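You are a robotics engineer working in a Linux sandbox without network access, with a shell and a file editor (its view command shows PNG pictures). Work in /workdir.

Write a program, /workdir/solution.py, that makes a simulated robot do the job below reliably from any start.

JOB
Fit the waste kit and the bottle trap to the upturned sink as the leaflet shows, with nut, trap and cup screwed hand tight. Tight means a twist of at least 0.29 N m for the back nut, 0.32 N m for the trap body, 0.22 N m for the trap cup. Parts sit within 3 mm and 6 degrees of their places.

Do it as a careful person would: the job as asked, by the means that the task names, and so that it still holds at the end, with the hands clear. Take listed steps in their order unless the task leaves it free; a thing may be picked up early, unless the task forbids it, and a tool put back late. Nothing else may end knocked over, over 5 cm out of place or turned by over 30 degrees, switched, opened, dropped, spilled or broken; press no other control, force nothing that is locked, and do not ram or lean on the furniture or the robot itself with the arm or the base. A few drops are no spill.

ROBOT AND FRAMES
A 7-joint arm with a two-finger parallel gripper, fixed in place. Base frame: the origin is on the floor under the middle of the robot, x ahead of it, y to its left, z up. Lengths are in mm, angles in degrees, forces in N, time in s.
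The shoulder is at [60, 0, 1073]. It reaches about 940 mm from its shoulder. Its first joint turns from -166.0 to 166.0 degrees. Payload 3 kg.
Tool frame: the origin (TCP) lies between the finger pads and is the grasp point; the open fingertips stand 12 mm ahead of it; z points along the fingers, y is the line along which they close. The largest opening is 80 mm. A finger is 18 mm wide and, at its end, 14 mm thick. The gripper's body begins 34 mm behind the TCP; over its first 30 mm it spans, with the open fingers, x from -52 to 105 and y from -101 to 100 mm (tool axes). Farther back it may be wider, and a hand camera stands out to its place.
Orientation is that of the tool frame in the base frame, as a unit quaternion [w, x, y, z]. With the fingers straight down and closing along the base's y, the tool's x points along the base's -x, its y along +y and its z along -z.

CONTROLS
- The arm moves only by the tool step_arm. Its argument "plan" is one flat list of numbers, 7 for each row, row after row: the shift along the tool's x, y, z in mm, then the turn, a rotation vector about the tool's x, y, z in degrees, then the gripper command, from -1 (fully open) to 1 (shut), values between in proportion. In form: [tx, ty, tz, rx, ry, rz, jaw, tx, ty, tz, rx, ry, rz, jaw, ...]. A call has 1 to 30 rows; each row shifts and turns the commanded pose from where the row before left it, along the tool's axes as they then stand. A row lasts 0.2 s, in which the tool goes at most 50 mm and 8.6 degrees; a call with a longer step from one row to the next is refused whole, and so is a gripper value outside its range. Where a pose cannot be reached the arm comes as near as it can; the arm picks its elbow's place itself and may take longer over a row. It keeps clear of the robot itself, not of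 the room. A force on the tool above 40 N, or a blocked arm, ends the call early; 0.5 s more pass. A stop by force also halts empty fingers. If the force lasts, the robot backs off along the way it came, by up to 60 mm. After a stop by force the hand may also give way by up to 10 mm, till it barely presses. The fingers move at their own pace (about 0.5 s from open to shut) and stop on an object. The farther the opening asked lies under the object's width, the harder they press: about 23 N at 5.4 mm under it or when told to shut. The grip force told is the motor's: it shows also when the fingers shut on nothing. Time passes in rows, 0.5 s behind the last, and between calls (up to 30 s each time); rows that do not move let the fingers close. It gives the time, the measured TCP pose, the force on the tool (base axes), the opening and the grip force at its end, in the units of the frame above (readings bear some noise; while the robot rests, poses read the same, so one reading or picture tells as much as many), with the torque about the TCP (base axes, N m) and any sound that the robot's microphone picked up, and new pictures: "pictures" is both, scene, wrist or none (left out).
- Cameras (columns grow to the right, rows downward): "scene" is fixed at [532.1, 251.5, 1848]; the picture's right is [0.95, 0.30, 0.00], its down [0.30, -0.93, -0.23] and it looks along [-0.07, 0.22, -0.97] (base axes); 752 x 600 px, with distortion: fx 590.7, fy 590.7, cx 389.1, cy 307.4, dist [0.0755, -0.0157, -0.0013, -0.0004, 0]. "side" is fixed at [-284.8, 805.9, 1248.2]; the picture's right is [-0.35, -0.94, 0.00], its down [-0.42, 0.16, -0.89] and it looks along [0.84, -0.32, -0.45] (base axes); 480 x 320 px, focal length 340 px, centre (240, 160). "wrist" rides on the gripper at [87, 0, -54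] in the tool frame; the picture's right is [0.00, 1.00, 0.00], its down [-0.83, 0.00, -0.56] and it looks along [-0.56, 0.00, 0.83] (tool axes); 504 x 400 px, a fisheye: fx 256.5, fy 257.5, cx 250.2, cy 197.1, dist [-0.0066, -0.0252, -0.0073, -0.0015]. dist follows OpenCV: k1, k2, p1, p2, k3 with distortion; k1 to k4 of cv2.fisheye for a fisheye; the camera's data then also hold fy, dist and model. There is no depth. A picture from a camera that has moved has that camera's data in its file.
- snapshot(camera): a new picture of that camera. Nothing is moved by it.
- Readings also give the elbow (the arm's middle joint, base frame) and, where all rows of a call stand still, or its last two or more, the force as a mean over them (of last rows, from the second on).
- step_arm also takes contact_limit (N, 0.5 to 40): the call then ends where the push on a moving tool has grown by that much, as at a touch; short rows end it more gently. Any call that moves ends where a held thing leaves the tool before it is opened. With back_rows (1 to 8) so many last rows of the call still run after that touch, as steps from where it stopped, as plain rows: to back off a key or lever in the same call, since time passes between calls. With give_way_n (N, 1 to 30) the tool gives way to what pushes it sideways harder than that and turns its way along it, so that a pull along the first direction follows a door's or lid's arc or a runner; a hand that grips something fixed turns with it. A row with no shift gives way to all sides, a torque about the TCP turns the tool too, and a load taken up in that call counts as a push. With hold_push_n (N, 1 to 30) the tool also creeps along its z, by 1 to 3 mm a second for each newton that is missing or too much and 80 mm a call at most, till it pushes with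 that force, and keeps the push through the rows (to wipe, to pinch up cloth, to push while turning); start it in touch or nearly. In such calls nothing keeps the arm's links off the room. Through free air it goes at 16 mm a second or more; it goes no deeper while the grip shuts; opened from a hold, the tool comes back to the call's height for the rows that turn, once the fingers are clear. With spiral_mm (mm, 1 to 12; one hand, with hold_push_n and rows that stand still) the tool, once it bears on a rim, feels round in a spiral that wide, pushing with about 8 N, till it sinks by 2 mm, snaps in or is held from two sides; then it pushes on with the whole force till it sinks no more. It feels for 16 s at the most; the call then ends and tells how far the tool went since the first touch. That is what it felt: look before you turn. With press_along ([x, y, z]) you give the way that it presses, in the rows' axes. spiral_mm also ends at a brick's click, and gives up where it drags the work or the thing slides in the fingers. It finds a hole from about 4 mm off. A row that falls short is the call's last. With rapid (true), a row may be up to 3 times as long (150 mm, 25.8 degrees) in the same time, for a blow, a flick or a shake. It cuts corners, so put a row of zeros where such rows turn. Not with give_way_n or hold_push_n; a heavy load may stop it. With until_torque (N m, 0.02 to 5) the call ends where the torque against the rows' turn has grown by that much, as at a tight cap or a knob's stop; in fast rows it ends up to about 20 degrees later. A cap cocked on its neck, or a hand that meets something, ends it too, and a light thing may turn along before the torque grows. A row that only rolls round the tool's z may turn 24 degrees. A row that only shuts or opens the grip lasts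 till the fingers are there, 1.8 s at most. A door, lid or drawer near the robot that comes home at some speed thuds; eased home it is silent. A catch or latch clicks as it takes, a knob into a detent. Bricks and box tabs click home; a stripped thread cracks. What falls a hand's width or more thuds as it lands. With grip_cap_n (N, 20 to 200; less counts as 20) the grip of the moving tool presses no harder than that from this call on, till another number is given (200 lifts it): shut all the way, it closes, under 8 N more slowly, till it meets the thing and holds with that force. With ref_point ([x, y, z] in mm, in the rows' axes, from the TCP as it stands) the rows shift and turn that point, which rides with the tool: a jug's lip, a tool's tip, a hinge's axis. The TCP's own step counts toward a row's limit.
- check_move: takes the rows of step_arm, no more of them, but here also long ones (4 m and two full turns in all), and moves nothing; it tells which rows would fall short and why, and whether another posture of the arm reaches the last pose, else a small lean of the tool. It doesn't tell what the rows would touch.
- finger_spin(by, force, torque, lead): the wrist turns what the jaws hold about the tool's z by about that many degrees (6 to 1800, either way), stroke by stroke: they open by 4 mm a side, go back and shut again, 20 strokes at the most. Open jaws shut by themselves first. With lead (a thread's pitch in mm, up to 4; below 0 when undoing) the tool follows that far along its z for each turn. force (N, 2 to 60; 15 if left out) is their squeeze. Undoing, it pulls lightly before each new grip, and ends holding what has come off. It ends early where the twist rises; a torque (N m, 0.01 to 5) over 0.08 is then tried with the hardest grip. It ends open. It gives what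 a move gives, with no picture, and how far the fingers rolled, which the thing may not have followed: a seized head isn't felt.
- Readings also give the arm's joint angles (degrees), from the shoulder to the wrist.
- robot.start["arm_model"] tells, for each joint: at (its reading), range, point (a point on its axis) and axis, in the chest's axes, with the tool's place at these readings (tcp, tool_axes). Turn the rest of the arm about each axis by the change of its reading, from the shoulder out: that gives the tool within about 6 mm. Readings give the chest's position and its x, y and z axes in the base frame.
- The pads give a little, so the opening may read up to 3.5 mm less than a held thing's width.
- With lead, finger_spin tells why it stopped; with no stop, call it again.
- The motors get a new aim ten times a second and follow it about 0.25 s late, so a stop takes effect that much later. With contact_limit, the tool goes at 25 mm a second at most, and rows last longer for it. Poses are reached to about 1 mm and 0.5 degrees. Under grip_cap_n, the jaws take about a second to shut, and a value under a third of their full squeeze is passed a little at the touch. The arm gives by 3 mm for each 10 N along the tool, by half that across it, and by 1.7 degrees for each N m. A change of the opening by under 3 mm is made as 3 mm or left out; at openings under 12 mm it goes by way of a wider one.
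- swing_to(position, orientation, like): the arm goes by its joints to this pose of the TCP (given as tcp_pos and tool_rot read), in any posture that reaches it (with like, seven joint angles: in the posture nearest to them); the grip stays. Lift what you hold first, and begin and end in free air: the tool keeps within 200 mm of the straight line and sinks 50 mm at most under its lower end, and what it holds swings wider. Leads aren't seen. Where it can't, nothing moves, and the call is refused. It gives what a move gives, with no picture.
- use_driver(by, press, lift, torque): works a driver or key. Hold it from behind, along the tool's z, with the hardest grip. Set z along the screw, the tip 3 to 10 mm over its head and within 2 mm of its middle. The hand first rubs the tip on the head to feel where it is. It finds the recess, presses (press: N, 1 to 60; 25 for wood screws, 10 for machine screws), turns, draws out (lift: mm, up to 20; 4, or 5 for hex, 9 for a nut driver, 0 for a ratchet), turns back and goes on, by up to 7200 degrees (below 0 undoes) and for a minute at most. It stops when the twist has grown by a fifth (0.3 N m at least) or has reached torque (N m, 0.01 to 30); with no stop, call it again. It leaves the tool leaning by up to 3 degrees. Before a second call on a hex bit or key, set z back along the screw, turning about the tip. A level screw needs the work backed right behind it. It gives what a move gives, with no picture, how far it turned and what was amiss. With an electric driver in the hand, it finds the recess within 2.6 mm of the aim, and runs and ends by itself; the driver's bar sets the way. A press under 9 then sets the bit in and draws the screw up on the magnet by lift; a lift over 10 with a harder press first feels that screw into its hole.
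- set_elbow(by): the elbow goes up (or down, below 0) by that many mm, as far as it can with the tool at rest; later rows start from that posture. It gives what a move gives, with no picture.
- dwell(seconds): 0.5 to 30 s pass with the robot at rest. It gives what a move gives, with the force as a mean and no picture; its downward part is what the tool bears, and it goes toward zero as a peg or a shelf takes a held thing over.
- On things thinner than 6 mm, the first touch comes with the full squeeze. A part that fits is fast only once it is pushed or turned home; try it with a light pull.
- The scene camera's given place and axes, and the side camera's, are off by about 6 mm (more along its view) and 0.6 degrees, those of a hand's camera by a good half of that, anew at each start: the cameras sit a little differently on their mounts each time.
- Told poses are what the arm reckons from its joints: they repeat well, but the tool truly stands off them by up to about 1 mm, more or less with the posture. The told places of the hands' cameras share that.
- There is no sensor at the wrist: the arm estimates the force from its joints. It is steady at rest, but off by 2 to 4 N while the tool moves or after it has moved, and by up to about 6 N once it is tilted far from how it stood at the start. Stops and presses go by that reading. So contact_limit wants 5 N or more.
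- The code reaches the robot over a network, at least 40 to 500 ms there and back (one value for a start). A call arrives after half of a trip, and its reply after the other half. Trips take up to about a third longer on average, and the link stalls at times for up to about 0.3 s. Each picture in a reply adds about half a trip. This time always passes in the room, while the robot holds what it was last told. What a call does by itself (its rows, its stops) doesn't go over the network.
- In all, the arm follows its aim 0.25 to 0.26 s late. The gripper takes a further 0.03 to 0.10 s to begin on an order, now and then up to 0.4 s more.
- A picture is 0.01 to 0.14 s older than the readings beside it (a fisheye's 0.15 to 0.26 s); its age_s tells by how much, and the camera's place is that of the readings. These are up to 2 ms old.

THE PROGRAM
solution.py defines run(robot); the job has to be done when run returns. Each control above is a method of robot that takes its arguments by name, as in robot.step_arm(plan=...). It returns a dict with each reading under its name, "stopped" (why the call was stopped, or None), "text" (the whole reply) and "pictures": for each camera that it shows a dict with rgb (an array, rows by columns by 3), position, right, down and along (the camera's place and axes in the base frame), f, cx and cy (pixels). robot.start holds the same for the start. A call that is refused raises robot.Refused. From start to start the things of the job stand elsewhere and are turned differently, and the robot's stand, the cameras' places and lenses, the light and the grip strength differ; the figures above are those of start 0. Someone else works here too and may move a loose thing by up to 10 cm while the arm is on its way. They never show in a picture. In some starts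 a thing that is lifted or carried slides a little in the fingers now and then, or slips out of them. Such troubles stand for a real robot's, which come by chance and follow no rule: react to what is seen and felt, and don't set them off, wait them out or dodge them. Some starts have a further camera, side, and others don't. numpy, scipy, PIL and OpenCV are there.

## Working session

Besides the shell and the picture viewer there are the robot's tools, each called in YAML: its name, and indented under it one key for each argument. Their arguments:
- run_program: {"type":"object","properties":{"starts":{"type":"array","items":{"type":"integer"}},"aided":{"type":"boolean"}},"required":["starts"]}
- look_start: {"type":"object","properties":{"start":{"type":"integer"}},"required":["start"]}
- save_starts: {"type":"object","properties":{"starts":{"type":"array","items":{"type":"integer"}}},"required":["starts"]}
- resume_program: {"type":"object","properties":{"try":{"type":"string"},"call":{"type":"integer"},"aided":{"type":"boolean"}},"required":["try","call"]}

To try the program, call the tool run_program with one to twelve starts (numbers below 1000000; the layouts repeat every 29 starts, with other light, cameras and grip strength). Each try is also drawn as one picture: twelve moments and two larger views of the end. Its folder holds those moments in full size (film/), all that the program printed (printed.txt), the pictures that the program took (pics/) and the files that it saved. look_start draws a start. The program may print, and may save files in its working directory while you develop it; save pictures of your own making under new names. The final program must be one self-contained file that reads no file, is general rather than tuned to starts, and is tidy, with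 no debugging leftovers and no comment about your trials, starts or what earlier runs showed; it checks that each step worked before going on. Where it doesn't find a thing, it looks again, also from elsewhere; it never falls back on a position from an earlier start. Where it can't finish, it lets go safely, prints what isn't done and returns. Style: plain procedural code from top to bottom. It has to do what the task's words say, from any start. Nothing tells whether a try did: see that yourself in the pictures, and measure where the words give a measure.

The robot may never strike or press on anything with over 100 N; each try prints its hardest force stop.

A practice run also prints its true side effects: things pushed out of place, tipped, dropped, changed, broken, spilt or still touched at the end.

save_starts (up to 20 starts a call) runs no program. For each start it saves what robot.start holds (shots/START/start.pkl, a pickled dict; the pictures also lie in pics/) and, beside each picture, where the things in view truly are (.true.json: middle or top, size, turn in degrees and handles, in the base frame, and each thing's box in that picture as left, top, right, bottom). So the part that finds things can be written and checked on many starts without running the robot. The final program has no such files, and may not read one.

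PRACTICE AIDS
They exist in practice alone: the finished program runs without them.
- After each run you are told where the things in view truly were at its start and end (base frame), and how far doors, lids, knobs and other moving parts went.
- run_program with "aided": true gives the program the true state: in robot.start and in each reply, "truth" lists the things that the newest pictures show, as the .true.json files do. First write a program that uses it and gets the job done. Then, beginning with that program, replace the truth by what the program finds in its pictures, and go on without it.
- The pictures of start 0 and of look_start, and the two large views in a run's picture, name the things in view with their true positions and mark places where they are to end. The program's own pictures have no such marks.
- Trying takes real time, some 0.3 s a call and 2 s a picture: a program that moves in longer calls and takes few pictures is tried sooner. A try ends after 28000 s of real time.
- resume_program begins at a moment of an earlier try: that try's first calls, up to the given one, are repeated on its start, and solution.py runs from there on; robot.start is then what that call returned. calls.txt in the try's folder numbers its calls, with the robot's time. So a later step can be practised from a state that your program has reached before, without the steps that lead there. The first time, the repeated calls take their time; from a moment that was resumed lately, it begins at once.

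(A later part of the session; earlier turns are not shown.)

```bash
cd /workdir && cat src/p6*
```

```text
# ---------------------------------------------------------------- handling a part

def load():
    """The pose of the held part."""
    return S['tool'] @ S['grip']


def on_sink(T):
    return inv(S['sink']) @ T


def holds(name):
    """Whether the fingers stand as far apart as they do on that part."""
    return abs(S['opening'] - WIDTH[name]) < 2.5


def check_grip():
    """Makes sure that the part is still in the fingers, and measures how it sits there.

    Gives the picture and the share of the part's outline that was found in it.
    """
    name, v = S['held'], look()
    if S['reply']['stopped'] or not holds(name):
        raise RuntimeError(f'the {name} is not in the fingers')
    share, T = fit(SHAPE[name], load(), [v], (0.7, 0.7, 0.7, 3, 3, 3))
    if name in (SEAL, CUP_SEAL) and share > 0.42:  # a soft ring bends in the grip, which would mislead a closer fit
        return v, share
    slid = S['grip']
    for mm, reaches in ((6, FAR), (2.5, NEAR)):
        jolts = [shift(x, 0, z) @ turn('y', 2 * a) for x in (0, mm, -mm) for z in (0, mm, -mm) for a in (0, mm, -mm)]
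        better, U = best(fit(SHAPE[name], S['tool'] @ jolt @ slid, [v], (3, 3, 3, 4, 4, 4), reaches) for jolt in jolts)
        slid = inv(S['tool']) @ U
    if better > share + 0.1:
        share, T = better, U
    if share > 0.35:
        S['grip'] = inv(S['tool']) @ T
    return v, share


def creep(goal, force=7):
    """Moves the tool slowly towards a pose until it feels a touch twice in one place. Gives how far is left to go."""
    left = np.inf
    for _ in range(4):
        why = follow([goal], mm=4, contact_limit=force)
        if not why:
            return 0
        if 'as much as was asked' not in why:
            raise RuntimeError(why)
        before, left = left, apart(S['tool'], goal)[0]
        if before - left < 1:
            break
    return left


def grip(name, T):
    """Shuts the fingers on the part at T."""
    S['taken'] = S['tool']
    jaws(0)
    if not -2.5 < S['opening'] - WIDTH[name] < 6:
        raise RuntimeError(f'the fingers have not met the {name}')
    S['held'], S['grip'] = name, inv(S['tool']) @ T
    S['grip'][1, 3] = np.sign(S['grip'][1, 3]) * max(0, GRIPS[name][0][1] - 0.5)  # the pads have drawn it between them


def take(name, T, g):
    """Takes the loose part at T with the grasp g, after a last look at it."""
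    jaws(gape(name))
    travel(T @ g @ shift(z=-45))
    share, seen = fit(SHAPE[name], T, [look()], (2, 2, 0.5, 0.5, 0.5, 1), NEAR, neighbours(name, T))
    if share < 0.38 or apart(T, seen)[0] > 5:
        raise RuntimeError(f'the {name} is no longer where it was')
    goal = seen @ g
    move(goal @ shift(z=-35), mm=10)
    left = creep(goal)
    if left > 5:
        raise RuntimeError(f'something is in the way to the {name}')
    if left:
        move(S['tool'] @ shift(z=-0.7))
    grip(name, seen)
    S['offered'].discard(name)
    move(shift(z=25) @ S['tool'], mm=8)
    check_grip()


def lift_off():
    """Lifts the held part a little on the stack and tells whether it is free. A sink that comes along is put back."""
    low = S['tool']
    draw_back(shift(z=25) @ low)
    views, others = [look()], [(SHAPE[S['held']], load())]
    stayed, carried = (fit(stack() + PAD, T, views, (2, 2, 0.3, 1, 1, 1), others=others)[0]
                       for T in (S['sink'], S['tool'] @ inv(low) @ S['sink']))
    if carried < max(stayed, 0.35):
        return True
    creep(low)
    return False


def let_go():
    name, S['held'] = S['held'], None
    S['at'][name] = load()
    jaws(WIDTH[name] + 11)


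def put_down(goal):
    """Lowers the held part till it stands, with the tool about at the goal, and draws the hand back."""
    move(shift(z=15) @ goal, mm=8)
    creep(shift(z=-6) @ goal)
    move(shift(z=1) @ S['tool'])
    let_go()
    move(shift(z=20) @ S['tool'] @ shift(z=-30), mm=12)


def relocate(name, spot):
    """Puts the held part down in that pose, and looks how it has come to rest."""
    travel(shift(z=30) @ spot @ inv(S['grip']))
    check_grip()
    put_down(spot @ inv(S['grip']))
    locate(name)


def make_room(name):
    """Puts aside the nearest of the loose parts around one that cannot be grasped. Tells whether there was one."""
    distance = {other: apart(T, S['at'][name])[0] for other, T in S['at'].items() if other not in (name, *S['fitted'])}
    for other in sorted(distance, key=distance.get):
        way = distance[other] < 170 and plan(other, aside=True)
        if way:
            take(other, *way[:2])
            relocate(other, way[2])
            return True
    return False


def fetch(name):
    """Takes the part with a grasp that serves to fit it; if there is none, it first puts the part down another way."""
    for _ in range(7):
        if name not in S['at']:
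            S['offered'].add(name)  # it may have fallen onto the stack
            raise RuntimeError(f'the {name} is not to be found')
        way = plan(name)
        if not way and make_room(name):
            continue
        way = way or plan(name, least=-3)
        if not way:
            raise RuntimeError(f'the {name} cannot be grasped where it lies')
        take(name, *way[:2])
        if way[2] is None:
            return
        relocate(name, way[2])
    raise RuntimeError(f'the {name} cannot be brought into a good grasp')


def recover():
    """After a mishap: lays a held part back where it came from, lets go of anything else, and draws the hand back."""
    name = S['held']
    note(S['robot'].dwell(seconds=1.5))  # fingers that have lost their part take a moment to shut
    in_the_air = gaps(S['tool'][None, :3, 3], solids(name))[0] > 13
    held = name and (holds(name) or in_the_air and S['opening'] > 1.5)
    if held and (norm(on_sink(load())[:2, 3]) > 15 or lift_off()):
        draw_back(shift(z=15 if S['tool'][2, 3] < SINK_TOP else 70) @ S['tool'])
        travel(shift(z=30) @ S['taken'])
        put_down(S['taken'])
        S['offered'].discard(name)
        return
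    if name:
        S['at'][name], S['held'] = load(), None
    if S['reply']['grasp_force'] > 5:
        jaws(min(80, S['opening'] + 14))
    draw_back(S['tool'] @ shift(z=-45))


# ---------------------------------------------------------------- fitting a part

# How a fitted part's branch may point. Tightening the cup turns the body a little further.
HEADINGS = {COLLAR: (-4.5, 4.5), BODY: (-4, 7.5)}
# How high over the sink's top a part's middle is when it is to be let go, pushed or turned.
ENTRY = {COLLAR: 31, NUT: 51, BODY: 101, TUBE: 136.5, CUP: 163}
# A thread's pitch, the twist (N m) that counts as tight, and the twist with which it is drawn up after that.
THREAD = {NUT: (2.3, 0.35, 0.45), BODY: (2.3, 0.38, 0.54), CUP: (2.7, 0.3, 0.38)}
# How good a ring's fit on the stack must be. A shadow can look like the black seal.
SURE = {SEAL: 0.54, WASHER: 0.3, CUP_SEAL: 0.3}


def find_stack(shape, views, others):
    """Measures the sink's place anew, as it shifts a little under the work. Tells whether it is still about there."""
    slack = 3, 3, 0.1, 0.01, 0.01, 0.7
    share, sink = fit(shape, S['sink'], views, slack, others=others)
    if share < 0.55:
        starts = [S['sink'] @ shift(x, y) for x in (0, 5, -5) for y in (0, 5, -5)]
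        share, sink = best(fit(shape, T, views, slack, others=others) for T in starts)
    if share > 0.4:
        S['sink'] = sink
        S['fixtures'] = fixtures()
    return share > 0.4


def line_up(name):
    """Brings the held part over the stack, in line with it, and gives the tool's pose there."""
    poses, cost = hover_costs(name, inv(S['grip'])[None])
    pose = on_sink(poses[cost.argmin()])
    for _ in range(4):
        hover = S['sink'] @ pose @ inv(S['grip'])
        travel(shift(*unit(hover[:3, 0] * [1, 1, 0]) * -45) @ hover)
        v, share = check_grip()
        if not find_stack(stack(), [v], [(SHAPE[name], load())]):
            raise RuntimeError('the sink is no longer where it was')
        before = S['grip']
        hover = S['sink'] @ pose @ inv(before)
        if share < 0.42 or lean(hover) > 25:
            break
        move(hover, mm=15)
        check_grip()
        distance, angle = apart(before, S['grip'])
        if distance < 1.5 and angle < 3:
            S['grip'] = before
            S['offered'].add(name)
            return hover
    raise RuntimeError(f'the {name} has slid in the fingers')


def drop_on(name):
    """Lets a ring fall over the stack from as low as the inner finger allows."""
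    hover = line_up(name)
    tips = apply(hover, np.array([(x, 0, 12) for x in (-9, 9)]))[:, 2].min()
    goal = shift(z=SINK_TOP + stack_top(name) + 2 - tips) @ hover
    move(goal, mm=8)
    settle(goal)
    let_go()


def press(force, **options):
    """Presses the held part straight down."""
    step([np.zeros(6)] * 10, hold_push_n=force, press_along=[float(-x) for x in S['tool'][2, :3]], **options)


def entered(name, T):
    """Whether a part at T has got past the stack's rims. A thread that takes may draw it down in the fingers."""
    return T[2, 3] < ENTRY[name] + (5.8 if name in (NUT, BODY) else 2.8)


def lower_on(name):
    """Lowers the part over the stack, and feels round for the way in where it meets a rim."""
    for _ in range(3):
        hover = line_up(name)
        move(shift(z=-15) @ hover, mm=8)
        settle(shift(z=-15) @ hover)
        creep(shift(z=ENTRY[name] - (0 if name == COLLAR else 6) - on_sink(hover @ S['grip'])[2, 3]) @ hover)
        if not entered(name, on_sink(load())):
            press(9, spiral_mm=3)
        if entered(name, on_sink(load())) or not lift_off():
            return
        draw_back(shift(z=hover[2, 3] - S['tool'][2, 3]) @ S['tool'])
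    raise RuntimeError(f'the {name} does not go on')


def on_axis(height, way):
    """The tool's pose on the stack's axis, straight down, so high over the sink's top, with its x at that heading."""
    return shift(*S['sink'][:2, 3], SINK_TOP + height) @ turn('z', way) @ DOWN


def grip_height(name, middle):
    """How high over the sink's top the TCP holds a part on the stack that has its middle at that height."""
    return max(middle + GRIPS[name][0][2] + 12, stack_top(name) - 30)


def wind_back(name, by):
    """Rolls the open hand back if the arm's last joint has no room for a stroke: else the elbow would swing out."""
    way, roll = np.sign(by), S['reply']['joint angles'][6] - S['range'][:, 6].mean()
    if way * roll + min(abs(by), 145) > 140:
        jaws(WIDTH[name] + 14)
        if step([(0, 0, 0, 0, 0, (-75 * way - roll) / 14)] * 14)['stopped']:
            raise RuntimeError(S['reply']['stopped'])


def spin(name, by, torque):
    """Turns the part between the fingers. Tells whether it stopped at that twist or, undoing, whether it came off."""
    wind_back(name, by)
    note(S['robot'].finger_spin(by=by, force=20, torque=torque, lead=np.sign(by) * THREAD[name][0]))
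    why = S['reply']['stopped'] or ''
    S['jaw'] = 1 - min(S['opening'], 80) / 40
    if why and by > 0 and 'torque asked' not in why:
        raise RuntimeError(why)
    return ('torque asked' if by > 0 else 'come off') in why


def screw(name):
    """Screws home the part between the fingers. The last turn is short, as slipping fingers would drag the sink."""
    if not any(spin(name, by, THREAD[name][1]) for by in (60, 800, 800, 800)):
        raise RuntimeError(f'the {name} does not take on its thread')
    S['stops'][name] += 1
    S['stops'][name] += spin(name, 35, THREAD[name][2])


def tight(name):
    """A screwed part counts as tight once it has stood two twists."""
    return name not in THREAD or S['stops'][name] > 1


def rise(name):
    """Draws the open hand up off the stack."""
    top = SINK_TOP + max(stack_top(name), SEAT[name] + half_height(name))
    draw_back(shift(z=max(15, top + 30 - S['tool'][2, 3])) @ S['tool'])


def set_on(name):
    """Puts the held part on the stack and brings it home."""
    if name in RINGS:
        drop_on(name)
    else:
        lower_on(name)
    if name == TUBE:
        press(20)
    if name in (COLLAR, TUBE):
        let_go()
    if name in THREAD:
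        goal = on_axis(grip_height(name, ENTRY[name]), heading(S['tool']))
        distance, angle = apart(S['tool'], goal)
        if distance > 2.5 or angle > 2.5:
            let_go()
            move(goal, mm=5)
            settle(goal)
        S['at'][name], S['held'] = load(), None
        screw(name)
    rise(name)


def inspect(name):
    """Looks at the stack from three sides. Gives the part's pose in the sink's frame, or None if it is not there."""
    for _ in range(2):
        seat = S['sink'] @ shift(z=SEAT[name])
        views = look_around(seat[:3, 3] + [0, 0, half_height(name)], 3)
        if find_stack(stack() + PAD, views, [(SHAPE[name], seat)]):
            break
        find_sink()
    if name not in S['offered']:
        return None
    quality, T = fit_on_stack(name, views)
    return T if quality > SURE.get(name, 0.43) else None


def hanging(name, views):
    """The tilted poses on the stack in which the pictures show most of a ring's colour."""
    poses = [Z @ turn('y', tilt) @ shift(x) for Z in circuit(15) for tilt in range(15, 66, 10) for x in (-5, 0, 5, 10)]
    poses = np.concatenate([S['sink'] @ shift(z=z) @ poses for z in np.arange(SEAT[name], stack_top(name) + 4, 3)])
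    W = apply(poses, circle(GRIPS[name][0][1], 0, 4)[0])
    alike = sum(sample(likeness(v, name), project(v, W)).mean(1) for v in views)
    return poses[np.argsort(-alike)[:12]]


def fit_on_stack(name, views):
    """The best fit of a part that sits or hangs on the stack: its quality, and its pose in the sink's frame."""
    others = [(stack(), S['sink'])]
    starts = [S['sink'] @ shift(z=z) for z in np.arange(SEAT[name], stack_top(name) + half_height(name) + 3, 5)]
    fits = [judge(name, T, views, (2, 2, 3, 3, 3, 3), others, NEAR) for T in starts]
    quality, T = best(fits)
    if quality < 0.5 or name in KEYED or not seated(name, on_sink(T)):
        fits.append(best_fit(name, starts[::2], views, others))
        if name in RINGS:
            fits += [judge(name, T, views, (4, 4, 4, 8, 8, 8), others) for T in hanging(name, views)]
    return best((quality * credible(name, quality, on_sink(T)), on_sink(T)) for quality, T in fits)


def credible(name, quality, T):
    """Whether to believe a fit at T on the stack: a seated ring shows clearly, and no other part dips too low."""
    if name in RINGS:
        return norm(T[:2, 3]) < 15 and (quality > 0.45 or lean(T) > 10)
    return norm(T[:2, 3]) < 15 and T[2, 3] - 30 * np.sin(np.radians(lean(T))) > SEAT[name] - 5


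def seated(name, T):
    """Whether a part at T in the sink's frame is in its place."""
    aligned = name not in KEYED or HEADINGS[name][0] < heading(T) < HEADINGS[name][1]
    return norm(T[:2, 3]) < 2.5 and -5 < T[2, 3] - SEAT[name] < 2.8 and lean(T) < 4.5 and aligned


# ---------------------------------------------------------------- mending

def come_down(name, height, way, opening, force=7):
    """Comes down the stack's axis with the fingers so far apart, to that height or a touch. Gives how far is left."""
    poses = np.array([on_axis(height, way), on_axis(height, way + 180)])
    goal = poses[np.abs(postures(poses)[0][:, 6] + 60).argmin()]
    top = max(SINK_TOP + stack_top(name), apply(S['at'][name], hull(name))[:, 2].max())
    over = shift(z=top + 20 - goal[2, 3]) @ goal
    travel(over)
    jaws(opening)
    settle(over)
    return creep(goal, force)


def free_ring(name, T):
    """Pinches a ring that hangs on the stack, lets it fall again from level over the middle, and strokes it down."""
    (inner, _), (outer, _) = SHAPE[name][0][1][:2]
    normal = T[:3, 2] * np.sign(T[2, 2])
    way = heading(S['sink']) + np.degrees(np.arctan2(normal[1], normal[0]))
    come_down(name, max(T[2, 3] + 5, SEAT[name] + 12, stack_top(name) - 30), way, 76)
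    jaws(2 * outer - 3)
    ring_pose, up = shift(*apply(S['sink'], T[:3, 3])), shift(z=9)
    levelling = nudge(np.r_[0, 0, 0, unit(np.cross(S['sink'][:3, :3] @ normal, [0, 0, 1])) * min(lean(T), 20)])
    centred = shift(*S['sink'][:2, 3], ring_pose[2, 3]) @ levelling @ inv(ring_pose) @ S['tool']
    follow([up @ S['tool'], up @ centred], mm=8)
    jaws(2 * outer + 10)
    rise(name)
    come_down(name, grip_height(name, SEAT[name] + 8), way + 90, 2 * inner + 2)


def take_off(name, T):
    """Takes the part between the fingers off the stack again; it is unscrewed first if need be."""
    S['stops'][name] = 0
    if name in THREAD and entered(name, T):
        if not any(spin(name, -800, 0.7) for _ in range(4)):
            raise RuntimeError(f'the {name} does not come off its thread')
        T = on_sink(S['tool'] @ DOWN @ shift(z=-GRIPS[name][0][2] - 12))
    grip(name, S['sink'] @ T)
    poses = free_poses(name)
    spot = poses[(effort(name, poses, inv(S['grip'])[None])[:, 0] + np.linspace(0, 3, len(poses))).argmin()]
    S['taken'] = spot @ inv(S['grip'])
    recover()


def mend(name, T):
    """Puts right a part that is on the stack at T, but not in its place or not tight."""
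    if name in RINGS:
        free_ring(name, T)
    elif name == TUBE:
        come_down(name, SEAT[TUBE] + half_height(TUBE), heading(S['sink']) + 90, 20, 25)
    elif come_down(name, grip_height(name, T[2, 3]), heading(S['sink'] @ T) + (90 if name == BODY else 0), 80) > 3:
        raise RuntimeError(f'the fingers do not get round the {name}')
    elif not tight(name) and entered(name, T) and lean(T) < 5:
        screw(name)
    else:
        return take_off(name, T)
    rise(name)


# ---------------------------------------------------------------- the job

def install(name):
    """Fits one part. After each try it looks where things are now, and goes on from there."""
    mishap = False
    for attempt in range(12):
        try:
            if mishap:
                recover()
            mishap, T = False, inspect(name) if attempt else None
            if T is None:
                for other in PARTS[PARTS.index(name):]:
                    if attempt or other not in S['at']:
                        locate(other)
                fetch(name)
                set_on(name)
                continue
            S['at'][name] = S['sink'] @ T
            if seated(name, T) and tight(name):
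                S['fitted'][name] = shift(z=SEAT[name]) @ turn('z', heading(T))
                return
            mend(name, T)
        except (RuntimeError, S['robot'].Refused) as why:
            print(f'{name}: {why}')
            mishap = True
            if S['knocks'] > 2:
                break
    if mishap:
        recover()
    raise RuntimeError(f'the {name} could not be fitted')


def give_up():
    """Sets down whatever is in the fingers where the hand is, and draws the hand up."""
    if S['held']:
        follow([shift(z=BOARD - S['tool'][2, 3]) @ S['tool']], mm=4, contact_limit=8)
        S['jaw'] = 1 - (WIDTH[S['held']] + 11) / 40
        step([np.zeros(6)])
    draw_back(shift(z=80) @ S['tool'])


def run(robot):
    S.update(robot=robot, jaw=-1, knocks=0, fixtures=[],
             held=None,  # the part in the fingers; 'grip' is its pose in the tool frame
             at={},  # the known poses of the parts
             fitted={},  # the poses of the fitted parts, in the sink's frame
             offered=set(),  # the parts that may be on the stack
             stops=dict.fromkeys(PARTS, 0))  # how often a part has stood its twist
    learn_arm(robot.start)
    note(robot.start)
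    try:
        find_sink()
        for name in PARTS:
            install(name)
        park(near_side())
    except (RuntimeError, robot.Refused) as why:
        missing = [name for name in PARTS if name not in S['fitted']]
        print(f'Stopped: {why}. Not fitted:', ', '.join(missing) or 'nothing')
        give_up()
```

```bash
cd /workdir && cat src/p1* src/p2*
```

```text
"""Fits the waste kit and the bottle trap to the upturned sink, in the leaflet's order.

Lengths are in mm and angles in degrees. A pose is a 4 x 4 frame in the base frame. The parts are
found by drawing their known outlines onto the edges in the pictures.
"""
import cv2
import numpy as np
from numpy.linalg import inv, norm
from scipy.spatial.transform import Rotation as Rot

S = {}  # what is known of the robot and of the things on the table


# ---------------------------------------------------------------- frames

def unit(v):
    return np.asarray(v, float) / (norm(v, axis=-1, keepdims=True) + 1e-12)


def frame(R, p):
    T = np.zeros(np.shape(R)[:-2] + (4, 4))
    T[..., :3, :3], T[..., :3, 3], T[..., 3, 3] = R, p, 1
    return T


def shift(x=0, y=0, z=0):
    return frame(np.eye(3), (x, y, z))


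def turn(axis, angle):
    return frame(Rot.from_euler(axis, angle, degrees=True).as_matrix(), 0)


def circuit(pace):
    """Turns about z all round the circle, so many degrees apart."""
    return [turn('z', a) for a in range(0, 360, pace)]


def nudge(d):
    """The frame of a shift d[:3] and a turn d[3:]."""
    return frame(Rot.from_rotvec(np.radians(d[3:])).as_matrix(), d[:3])


def shifted(T, d):
    """The pose T shifted by d[:3] and turned about its own middle by d[3:], along the base's axes."""
    return frame(nudge(d)[:3, :3] @ T[:3, :3], T[:3, 3] + d[:3])


def apply(T, P):
    return P @ np.swapaxes(T[..., :3, :3], -1, -2) + (T[:3, 3] if T.ndim == 2 else T[..., None, :3, 3])


def offset(A, B):
    """The shift and the turn, along A's axes, that lead from A to B."""
    return np.r_[(B[:3, 3] - A[:3, 3]) @ A[:3, :3], np.degrees(Rot.from_matrix(A[:3, :3].T @ B[:3, :3]).as_rotvec())]


def apart(A, B):
    """The distance and the angle between two poses."""
    return norm(offset(A, B).reshape(2, 3), axis=1)


def heading(T):
    return np.degrees(np.arctan2(T[..., 1, 0], T[..., 0, 0]))


def lean(T):
    """How far the z axis is off the vertical, up or down."""
    return np.degrees(np.arccos(np.minimum(np.abs(T[..., 2, 2]), 1)))


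def wrap(angle):
    return (angle + 180) % 360 - 180


def lack(value, least):
    """By how much the value falls short of the least."""
    return np.maximum(0, least - value)


EYE = np.eye(4)
DOWN = turn('x', 180)


# ---------------------------------------------------------------- the things

def ring(inner, outer, height):
    z = height / 2
    return EYE, [(inner, -z), (outer, -z), (outer, z), (inner, z), (inner, -z)]


def branch(z, profile):
    return shift(z=z) @ turn('y', 90), profile


def rectangle(x0, x1, y0, y1, z=0, corner=0):
    """The four sides as wires, each short of the corners by so much."""
    return ([(None, [(x0 + corner, y, z), (x1 - corner, y, z)]) for y in (y0, y1)]
            + [(None, [(x, y0 + corner, z), (x, y1 - corner, z)]) for x in (x0, x1)])


def moved(shape, T):
    return [(None, apply(T, np.array(data, float))) if F is None else (T @ F, data) for F, data in shape]


SEAL, COLLAR, WASHER, NUT, BODY, TUBE, CUP_SEAL, CUP = PARTS = (
    'rubber seal', 'overflow collar', 'slip washer', 'back nut', 'trap body', 'dip tube', 'cup seal', 'trap cup')

# A shape is a list of turned pieces (the frame of the axis, a profile of radii and heights) and wires (None, two ends).
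TAIL = [(EYE, [(43.6, 0), (35.6, 7), (23.4, 7), (23.4, 50.8), (19.8, 50.8), (19.8, 67), (16.6, 67), (16.6, 0)])]
PAD = rectangle(-125, -60, -40, 40)
SINK = TAIL + PAD + rectangle(-185, 185, -114, 114, -98, 25)
PLANK = rectangle(-440, 440, -160, 160)
SHEET = rectangle(-210, 210, 0, 297)
SHAPE = {
    SEAL: [ring(24.4, 30.2, 3.6)],
    COLLAR: [ring(24.4, 30.4, 20), branch(0, [(10, 29), (10, 65), (0, 65)])],
    WASHER: [ring(24.2, 30.3, 3.8)],
    NUT: [ring(24, 30.7, 14)],
    BODY: [(EYE, [(20.5, -43.5), (26.9, -43.5), (26.9, -25.7), (21, -25.7), (21, -15.5), (28.9, -10.8), (28.9, 27.8),
                  (30.8, 27.8), (30.8, 31.7), (26, 31.7), (26, 43.5), (23.8, 43.5), (20.5, -43.5)]),
           branch(8.1, [(18.5, 24), (18.5, 45.6), (22.1, 45.6), (22.1, 61.5), (17.6, 61.5), (17.6, 24)])],
    TUBE: [ring(14, 16.4, 75)],
    CUP_SEAL: [ring(27.6, 30.5, 3.2)],
    CUP: [(EYE, [(0, 14), (27, 14), (27, -25), (31.2, -25), (30, 18.5), (23, 25), (0, 25)])],
}

# A colour is three ranges: red over green, green over blue and brightness, as logarithms against the board's wood.
COLOUR = dict.fromkeys(PARTS, ((-0.19, -0.02), (-0.27, -0.07), (-0.3, 1)))
COLOUR[SEAL] = (-0.2, 0.12), (-0.3, 0.12), (-3, -0.8)
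COLOUR[COLLAR] = (-0.2, -0.04), (-0.3, -0.12), (-0.9, 0.2)
COLOUR[WASHER] = (-0.8, -0.2), (-1.2, -0.33), (-1.5, 0.1)
COLOUR[CUP_SEAL] = (0.2, 1.5), (-0.2, 0.4), (-2, -0.3)
TABLE, BOARD, SINK_TOP = 740, 752, 852  # heights over the floor
SEAT = dict(zip(PARTS, (9, 21, 33, 42, 94.5, 122.5, 128, 155)))  # the fitted parts' middles, over the sink's top
RINGS = SEAL, WASHER, CUP_SEAL
KEYED = COLLAR, BODY  # their branches must point to the overflow pipe, along the sink's x
RAILS = {SEAL: (-250, -60), WASHER: (-250, 40), CUP_SEAL: (260, -60)}  # on the board


# ---------------------------------------------------------------- reach and clearance

def learn_arm(start):
    """Takes the arm's model over into the base frame."""
    model, chest, axes = start['arm_model'], np.array(start['chest position']), np.array(start['chest axes'])
    S['zero'], S['range'] = np.array(model['at']), np.array(model['range']).T
    S['axes'], S['points'] = unit(np.array(model['axis']) @ axes), np.array(model['point']) @ axes + chest
    tool_axes = Rot.from_matrix((np.array(model['tool_axes']) @ axes).T).as_matrix()
    S['flange'] = frame(tool_axes, model['tcp'] @ axes + chest)


def forward(Q):
    """The tool's poses, the joints' axes and the joints' points in the postures Q."""
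    R, t = np.tile(np.eye(3), (len(Q), 1, 1)), np.zeros((len(Q), 3))
    axes, points = [], []
    for axis, point, angle in zip(S['axes'], S['points'], np.radians(Q - S['zero']).T):
        axes.append(R @ axis)
        points.append(R @ point + t)
        K = np.cross(np.eye(3), axis)
        R = R @ (np.eye(3) + np.sin(angle)[:, None, None] * K + (1 - np.cos(angle))[:, None, None] * (K @ K))
        t = points[-1] - R @ point
    return frame(R, t) @ S['flange'], np.stack(axes, 1), np.stack(points, 1)


def postures(T):
    """Elbow-up postures for the tool poses T, and by how many degrees each stays inside the useful joint ranges."""
    goal, along = T[:, :3, 3], T[:, :3, 2]
    wrist = goal - 200 * along - S['points'][0]
    Q = np.tile([0.0, 35, 0, 95, 0, 65, 0], (len(T), 1))
    Q[:, 0] = np.degrees(np.arctan2(wrist[:, 1], wrist[:, 0]))
    ease = np.array([1, 1, 0.3, 1, 1, 1])
    for _ in range(22):
        F, axes, points = forward(Q)
        miss = np.c_[goal - F[:, :3, 3], 300 * (along - F[:, :3, 2])]
        J = np.concatenate([np.cross(axes, F[:, None, :3, 3] - points), 300 * np.cross(axes, F[:, None, :3, 2])], 2)
        J = J[:, :6] * ease[:, None]
        step = np.degrees(np.linalg.solve(J @ J.swapaxes(1, 2) + 200 * np.eye(6), J @ miss[..., None])[..., 0]) * ease
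        Q[:, :6] += step / np.maximum(1, np.abs(step).max(1, keepdims=True) / 20)
    roll = np.degrees(np.arctan2((T[:, :3, 0] * F[:, :3, 1]).sum(1), (T[:, :3, 0] * F[:, :3, 0]).sum(1)))
    low, high = S['range'] + [[0, 0, 0, 30, 0, 0, 10], [0, 0, 0, -10, 0, -4, -10]]
    middle = (low[6] + high[6]) / 2
    Q[:, 6] = wrap(roll - middle) + middle
    return Q, np.where(norm(miss, axis=1) < 2, np.minimum(Q - low, high - Q).min(1), -99)


def pieces(name, T):
    """A part's pieces as solids: pose, half sizes and corner radius."""
    for F, profile in SHAPE[name]:
        r, z = np.array(profile).T
        yield T @ F @ shift(z=(z.max() + z.min()) / 2), (r.max(), r.max(), np.ptp(z) / 2), r.max()


def fixtures():
    """The table, the board, the sink with its tail, cradle and pipe, the leaflet and the rails, as solids."""
    board, sink, leaflet = S['board'], S['sink'], S['leaflet']
    rails = [(board @ shift(u, v + side, 4), (33, 3, 4), 0) for u, v in RAILS.values() for side in (-17, 17)]
    return [(board @ shift(0, 200, -62), (800, 420, 50), 0),
            (board @ shift(z=-6), (440, 160, 6), 0),
            (sink @ shift(z=-99), (186, 114, 2), 10),
            (sink @ shift(z=-50), (163, 91, 50), 35),
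            (sink @ shift(z=33), (24, 24, 34), 24),
            (sink @ shift(z=3), (40, 40, 4), 40),
            (sink @ shift(57, 0, 15), (13, 17, 15), 0),
            (sink @ shift(130, 0, 21) @ turn('y', 90), (11, 11, 60), 11),
            (sink @ shift(178, 0, -30), (15, 13, 55), 0),
            (leaflet @ shift(0, 150, -60), (215, 150, 62), 0), *rails]


def solids(skip=None):
    """All that the arm and its load must keep clear of."""
    return S['fixtures'] + [solid for name, T in S['at'].items() if name != skip for solid in pieces(name, T)]


def gaps(P, things):
    """How far each of the points is from the nearest of the solids."""
    best = np.full(P.shape[:-1], np.inf)
    for T, half, r in things:
        q = np.abs((P - T[:3, 3]) @ T[:3, :3]) - half
        x, y, z = q[..., 0] + r, q[..., 1] + r, q[..., 2]
        side = np.hypot(np.maximum(x, 0), np.maximum(y, 0)) + np.minimum(np.maximum(x, y), 0) - r
        best = np.minimum(best, np.hypot(np.maximum(side, 0), np.maximum(z, 0)) + np.minimum(np.maximum(side, z), 0))
    return best


def hand_balls(opening):
    """Balls (x, y, z, radius) in the tool frame that cover the fingers, the hand and its camera, with their margins."""
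    half = opening / 2
    balls = [(x, s * (half + y), z, r) for s in (1, -1) for x in (-9, 0, 9)
             for y, z, r in ((0, 12, 0), (14, 12, 0), (0, 0, 0), (15, -2, 1), (19, -14, 3), (24, -28, 4))]
    balls += [(x, y, z, 5) for y in np.linspace(-101, 101, 11)
              for x, z in ((-24, -34), (0, -34), (24, -34), (-32, -75), (32, -75))]
    balls += [(x, y, z, 6) for y in (-25, 25) for x, z in ((-50, -45), (62, -38), (102, -40), (105, -85))]
    balls += [(0, y, -105, 42) for y in (-65, 65)] + [(0, 0, z, 66) for z in (-135, -200, -250)] + [(70, 0, -110, 40)]
    return np.array(balls, float)


def hull(name):
    """Points on a part's rims, in its own frame."""
    return np.vstack([apply(F, circle(r, z, 12)[0]) for F, profile in SHAPE[name] for r, z in dict.fromkeys(profile)])


def clearance(T, Q, opening, things, tips=1):
    """The least gap between the arm and the solids, for each of the tool poses T with its posture.

    The gaps at the fingers' ends count tips times.
    """
    balls, points = hand_balls(opening), forward(Q)[2]
    forearm = np.stack([points[:, 4] + k * (points[:, 3] - points[:, 4]) for k in (0, 0.25, 0.5, 1)], 1)
    room = gaps(np.concatenate([apply(T, balls[:, :3]), forearm], 1), things) - np.r_[balls[:, 3], 85, 90, 85, 85]
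    return (room * np.r_[np.where(balls[:, 2] > -5, tips, 1), 1, 1, 1, 1]).min(1)


# ---------------------------------------------------------------- moving

SHORT = 'the arm fell short'


def note(reply):
    """Keeps the robot's latest readings, and counts the stops by force."""
    w, x, y, z = reply['tool_rot']
    S['reply'], S['opening'] = reply, reply['gripper_width']
    S['knocks'] += 'passed its limit' in (reply.get('stopped') or '')
    S['tool'] = frame(Rot.from_quat([x, y, z, w]).as_matrix(), reply['tcp_pos'])
    return reply


def step(rows, **options):
    plan = [float(x) for row in rows for x in (*row, S['jaw'])]
    return note(S['robot'].step_arm(plan=plan, **options))


def jaws(opening):
    """Drives the fingers to that opening."""
    S['jaw'] = 1 - opening / 40
    step([np.zeros(6)])
    if S['opening'] < opening - 15:
        jaws(0)
        raise RuntimeError('the fingers have spread inside something')


def between(A, B, mm):
    """Poses on the straight line from A to B, no more than so many mm and 7 degrees apart."""
    d = offset(A, B)
    n = int(max(norm(d[:3]) / mm, norm(d[3:]) / 7)) + 1
    return [A @ nudge(d * (i + 1) / n) for i in range(n)]


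def follow(poses, mm=30, **options):
    """Moves the tool in straight lines through the poses. Tells why it stopped on the way, or None."""
    ends = [T for A, B in zip([S['tool'], *poses], poses) for T in between(A, B, mm)]
    rows = [offset(A, B) for A, B in zip([S['tool'], *ends], ends)]
    for i in range(0, len(rows), 30):
        if step(rows[i:i + 30], **options)['stopped']:
            return S['reply']['stopped']
        distance, angle = apart(S['tool'], ends[:i + 30][-1])
        if distance > 6 or angle > 4:
            return SHORT
    return None


def move(*poses, **options):
    why = follow(poses, **options)
    if why:
        raise RuntimeError(why)


def draw_back(T):
    """Backs away to a pose. After a hard push the first move only takes the strain off the arm."""
    for _ in range(3):
        if follow([T], mm=12) != SHORT:
            return


def settle(T):
    """Takes out the last millimetre of a move in free air."""
    for _ in range(3):
        distance, angle = apart(S['tool'], T)
        if distance > 0.45 or angle > 0.5:
            move(T, mm=10)


def raised(T, height):
    """The pose T brought up to that height, and drawn in a little where the arm is stretched."""
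    up = max(0, height - T[2, 3])
    out = (T[:3, 3] - S['points'][0]) * [1, 1, 0]
    return shifted(T, np.r_[[0, 0, up] - unit(out) * np.clip(norm(out) - 740, 0, 0.3 * up), 0, 0, 0])


def route(goal):
    """The lowest way to a pose that clears all things: up, across by the joints, and down."""
    name, rolls = S['held'], np.array([S['reply']['joint angles'][6], postures(goal[None])[0][0, 6]])
    for height in range(int(min(S['tool'][2, 3], goal[2, 3])), 1300, 25):
        ends = np.array([raised(S['tool'], height), raised(goal, height)])
        a, b = postures(ends)[0]
        wanted = rolls + wrap(np.array([a[6], b[6]]) - rolls)
        a[6], b[6] = np.clip(wanted, *S['range'][:, 6] + [10, -10])  # at the last joint's end, the hand has to roll
        ends = ends @ [turn('z', a[6] - wanted[0]), turn('z', b[6] - wanted[1])]
        distance, angle = apart(*ends)
        Q = np.linspace(a, b, int(max(distance / 20, np.abs(b - a).max() / 6)) + 2)
        way = forward(Q)[0]
        way[[0, -1]] = ends
        hop = distance < 60 and angle < 25
        things = solids(name) + ([] if hop else [(shift(z=BOARD), (2000, 2000, 85), 0)])  # parts may stand anywhere
        room = clearance(way, Q, S['opening'], things)
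        if name:
            room = np.minimum(room, gaps(apply(way @ S['grip'], hull(name)), things).min(1))
        if room.min() > 18 or (hop and room.min() > min(room[0], room[-1]) - 2 > 3):
            break
    return [*way, *between(way[-1], goal, 15)]


def unwind(goal):
    """Frees an arm at its joints' ends: it bends its wrist the usual way and goes by its joints to over the goal."""
    draw_back(raised(S['tool'], 1100))
    note(S['robot'].set_elbow(by=100))
    now, usual = np.array(S['reply']['joint angles']), postures(raised(goal, 1100)[None])[0][0]
    bent = np.r_[now[:5], max(now[5], 30), now[6]]
    way = forward(np.r_[np.linspace(now, bent, 10), np.linspace(bent, usual, 20)])[0]
    way[:, 2, 3] = np.maximum(way[:, 2, 3], S['tool'][2, 3])
    return follow(way)


def travel(goal):
    """Goes to a pose in free air, and keeps the elbow up."""
    why = follow(route(goal))
    if why == SHORT and unwind(goal) in (None, SHORT):
        why = follow(route(goal))
    if why:
        raise RuntimeError(why)
    if abs(S['reply']['joint angles'][2]) > 20 > lean(goal):
        note(S['robot'].set_elbow(by=100))
```

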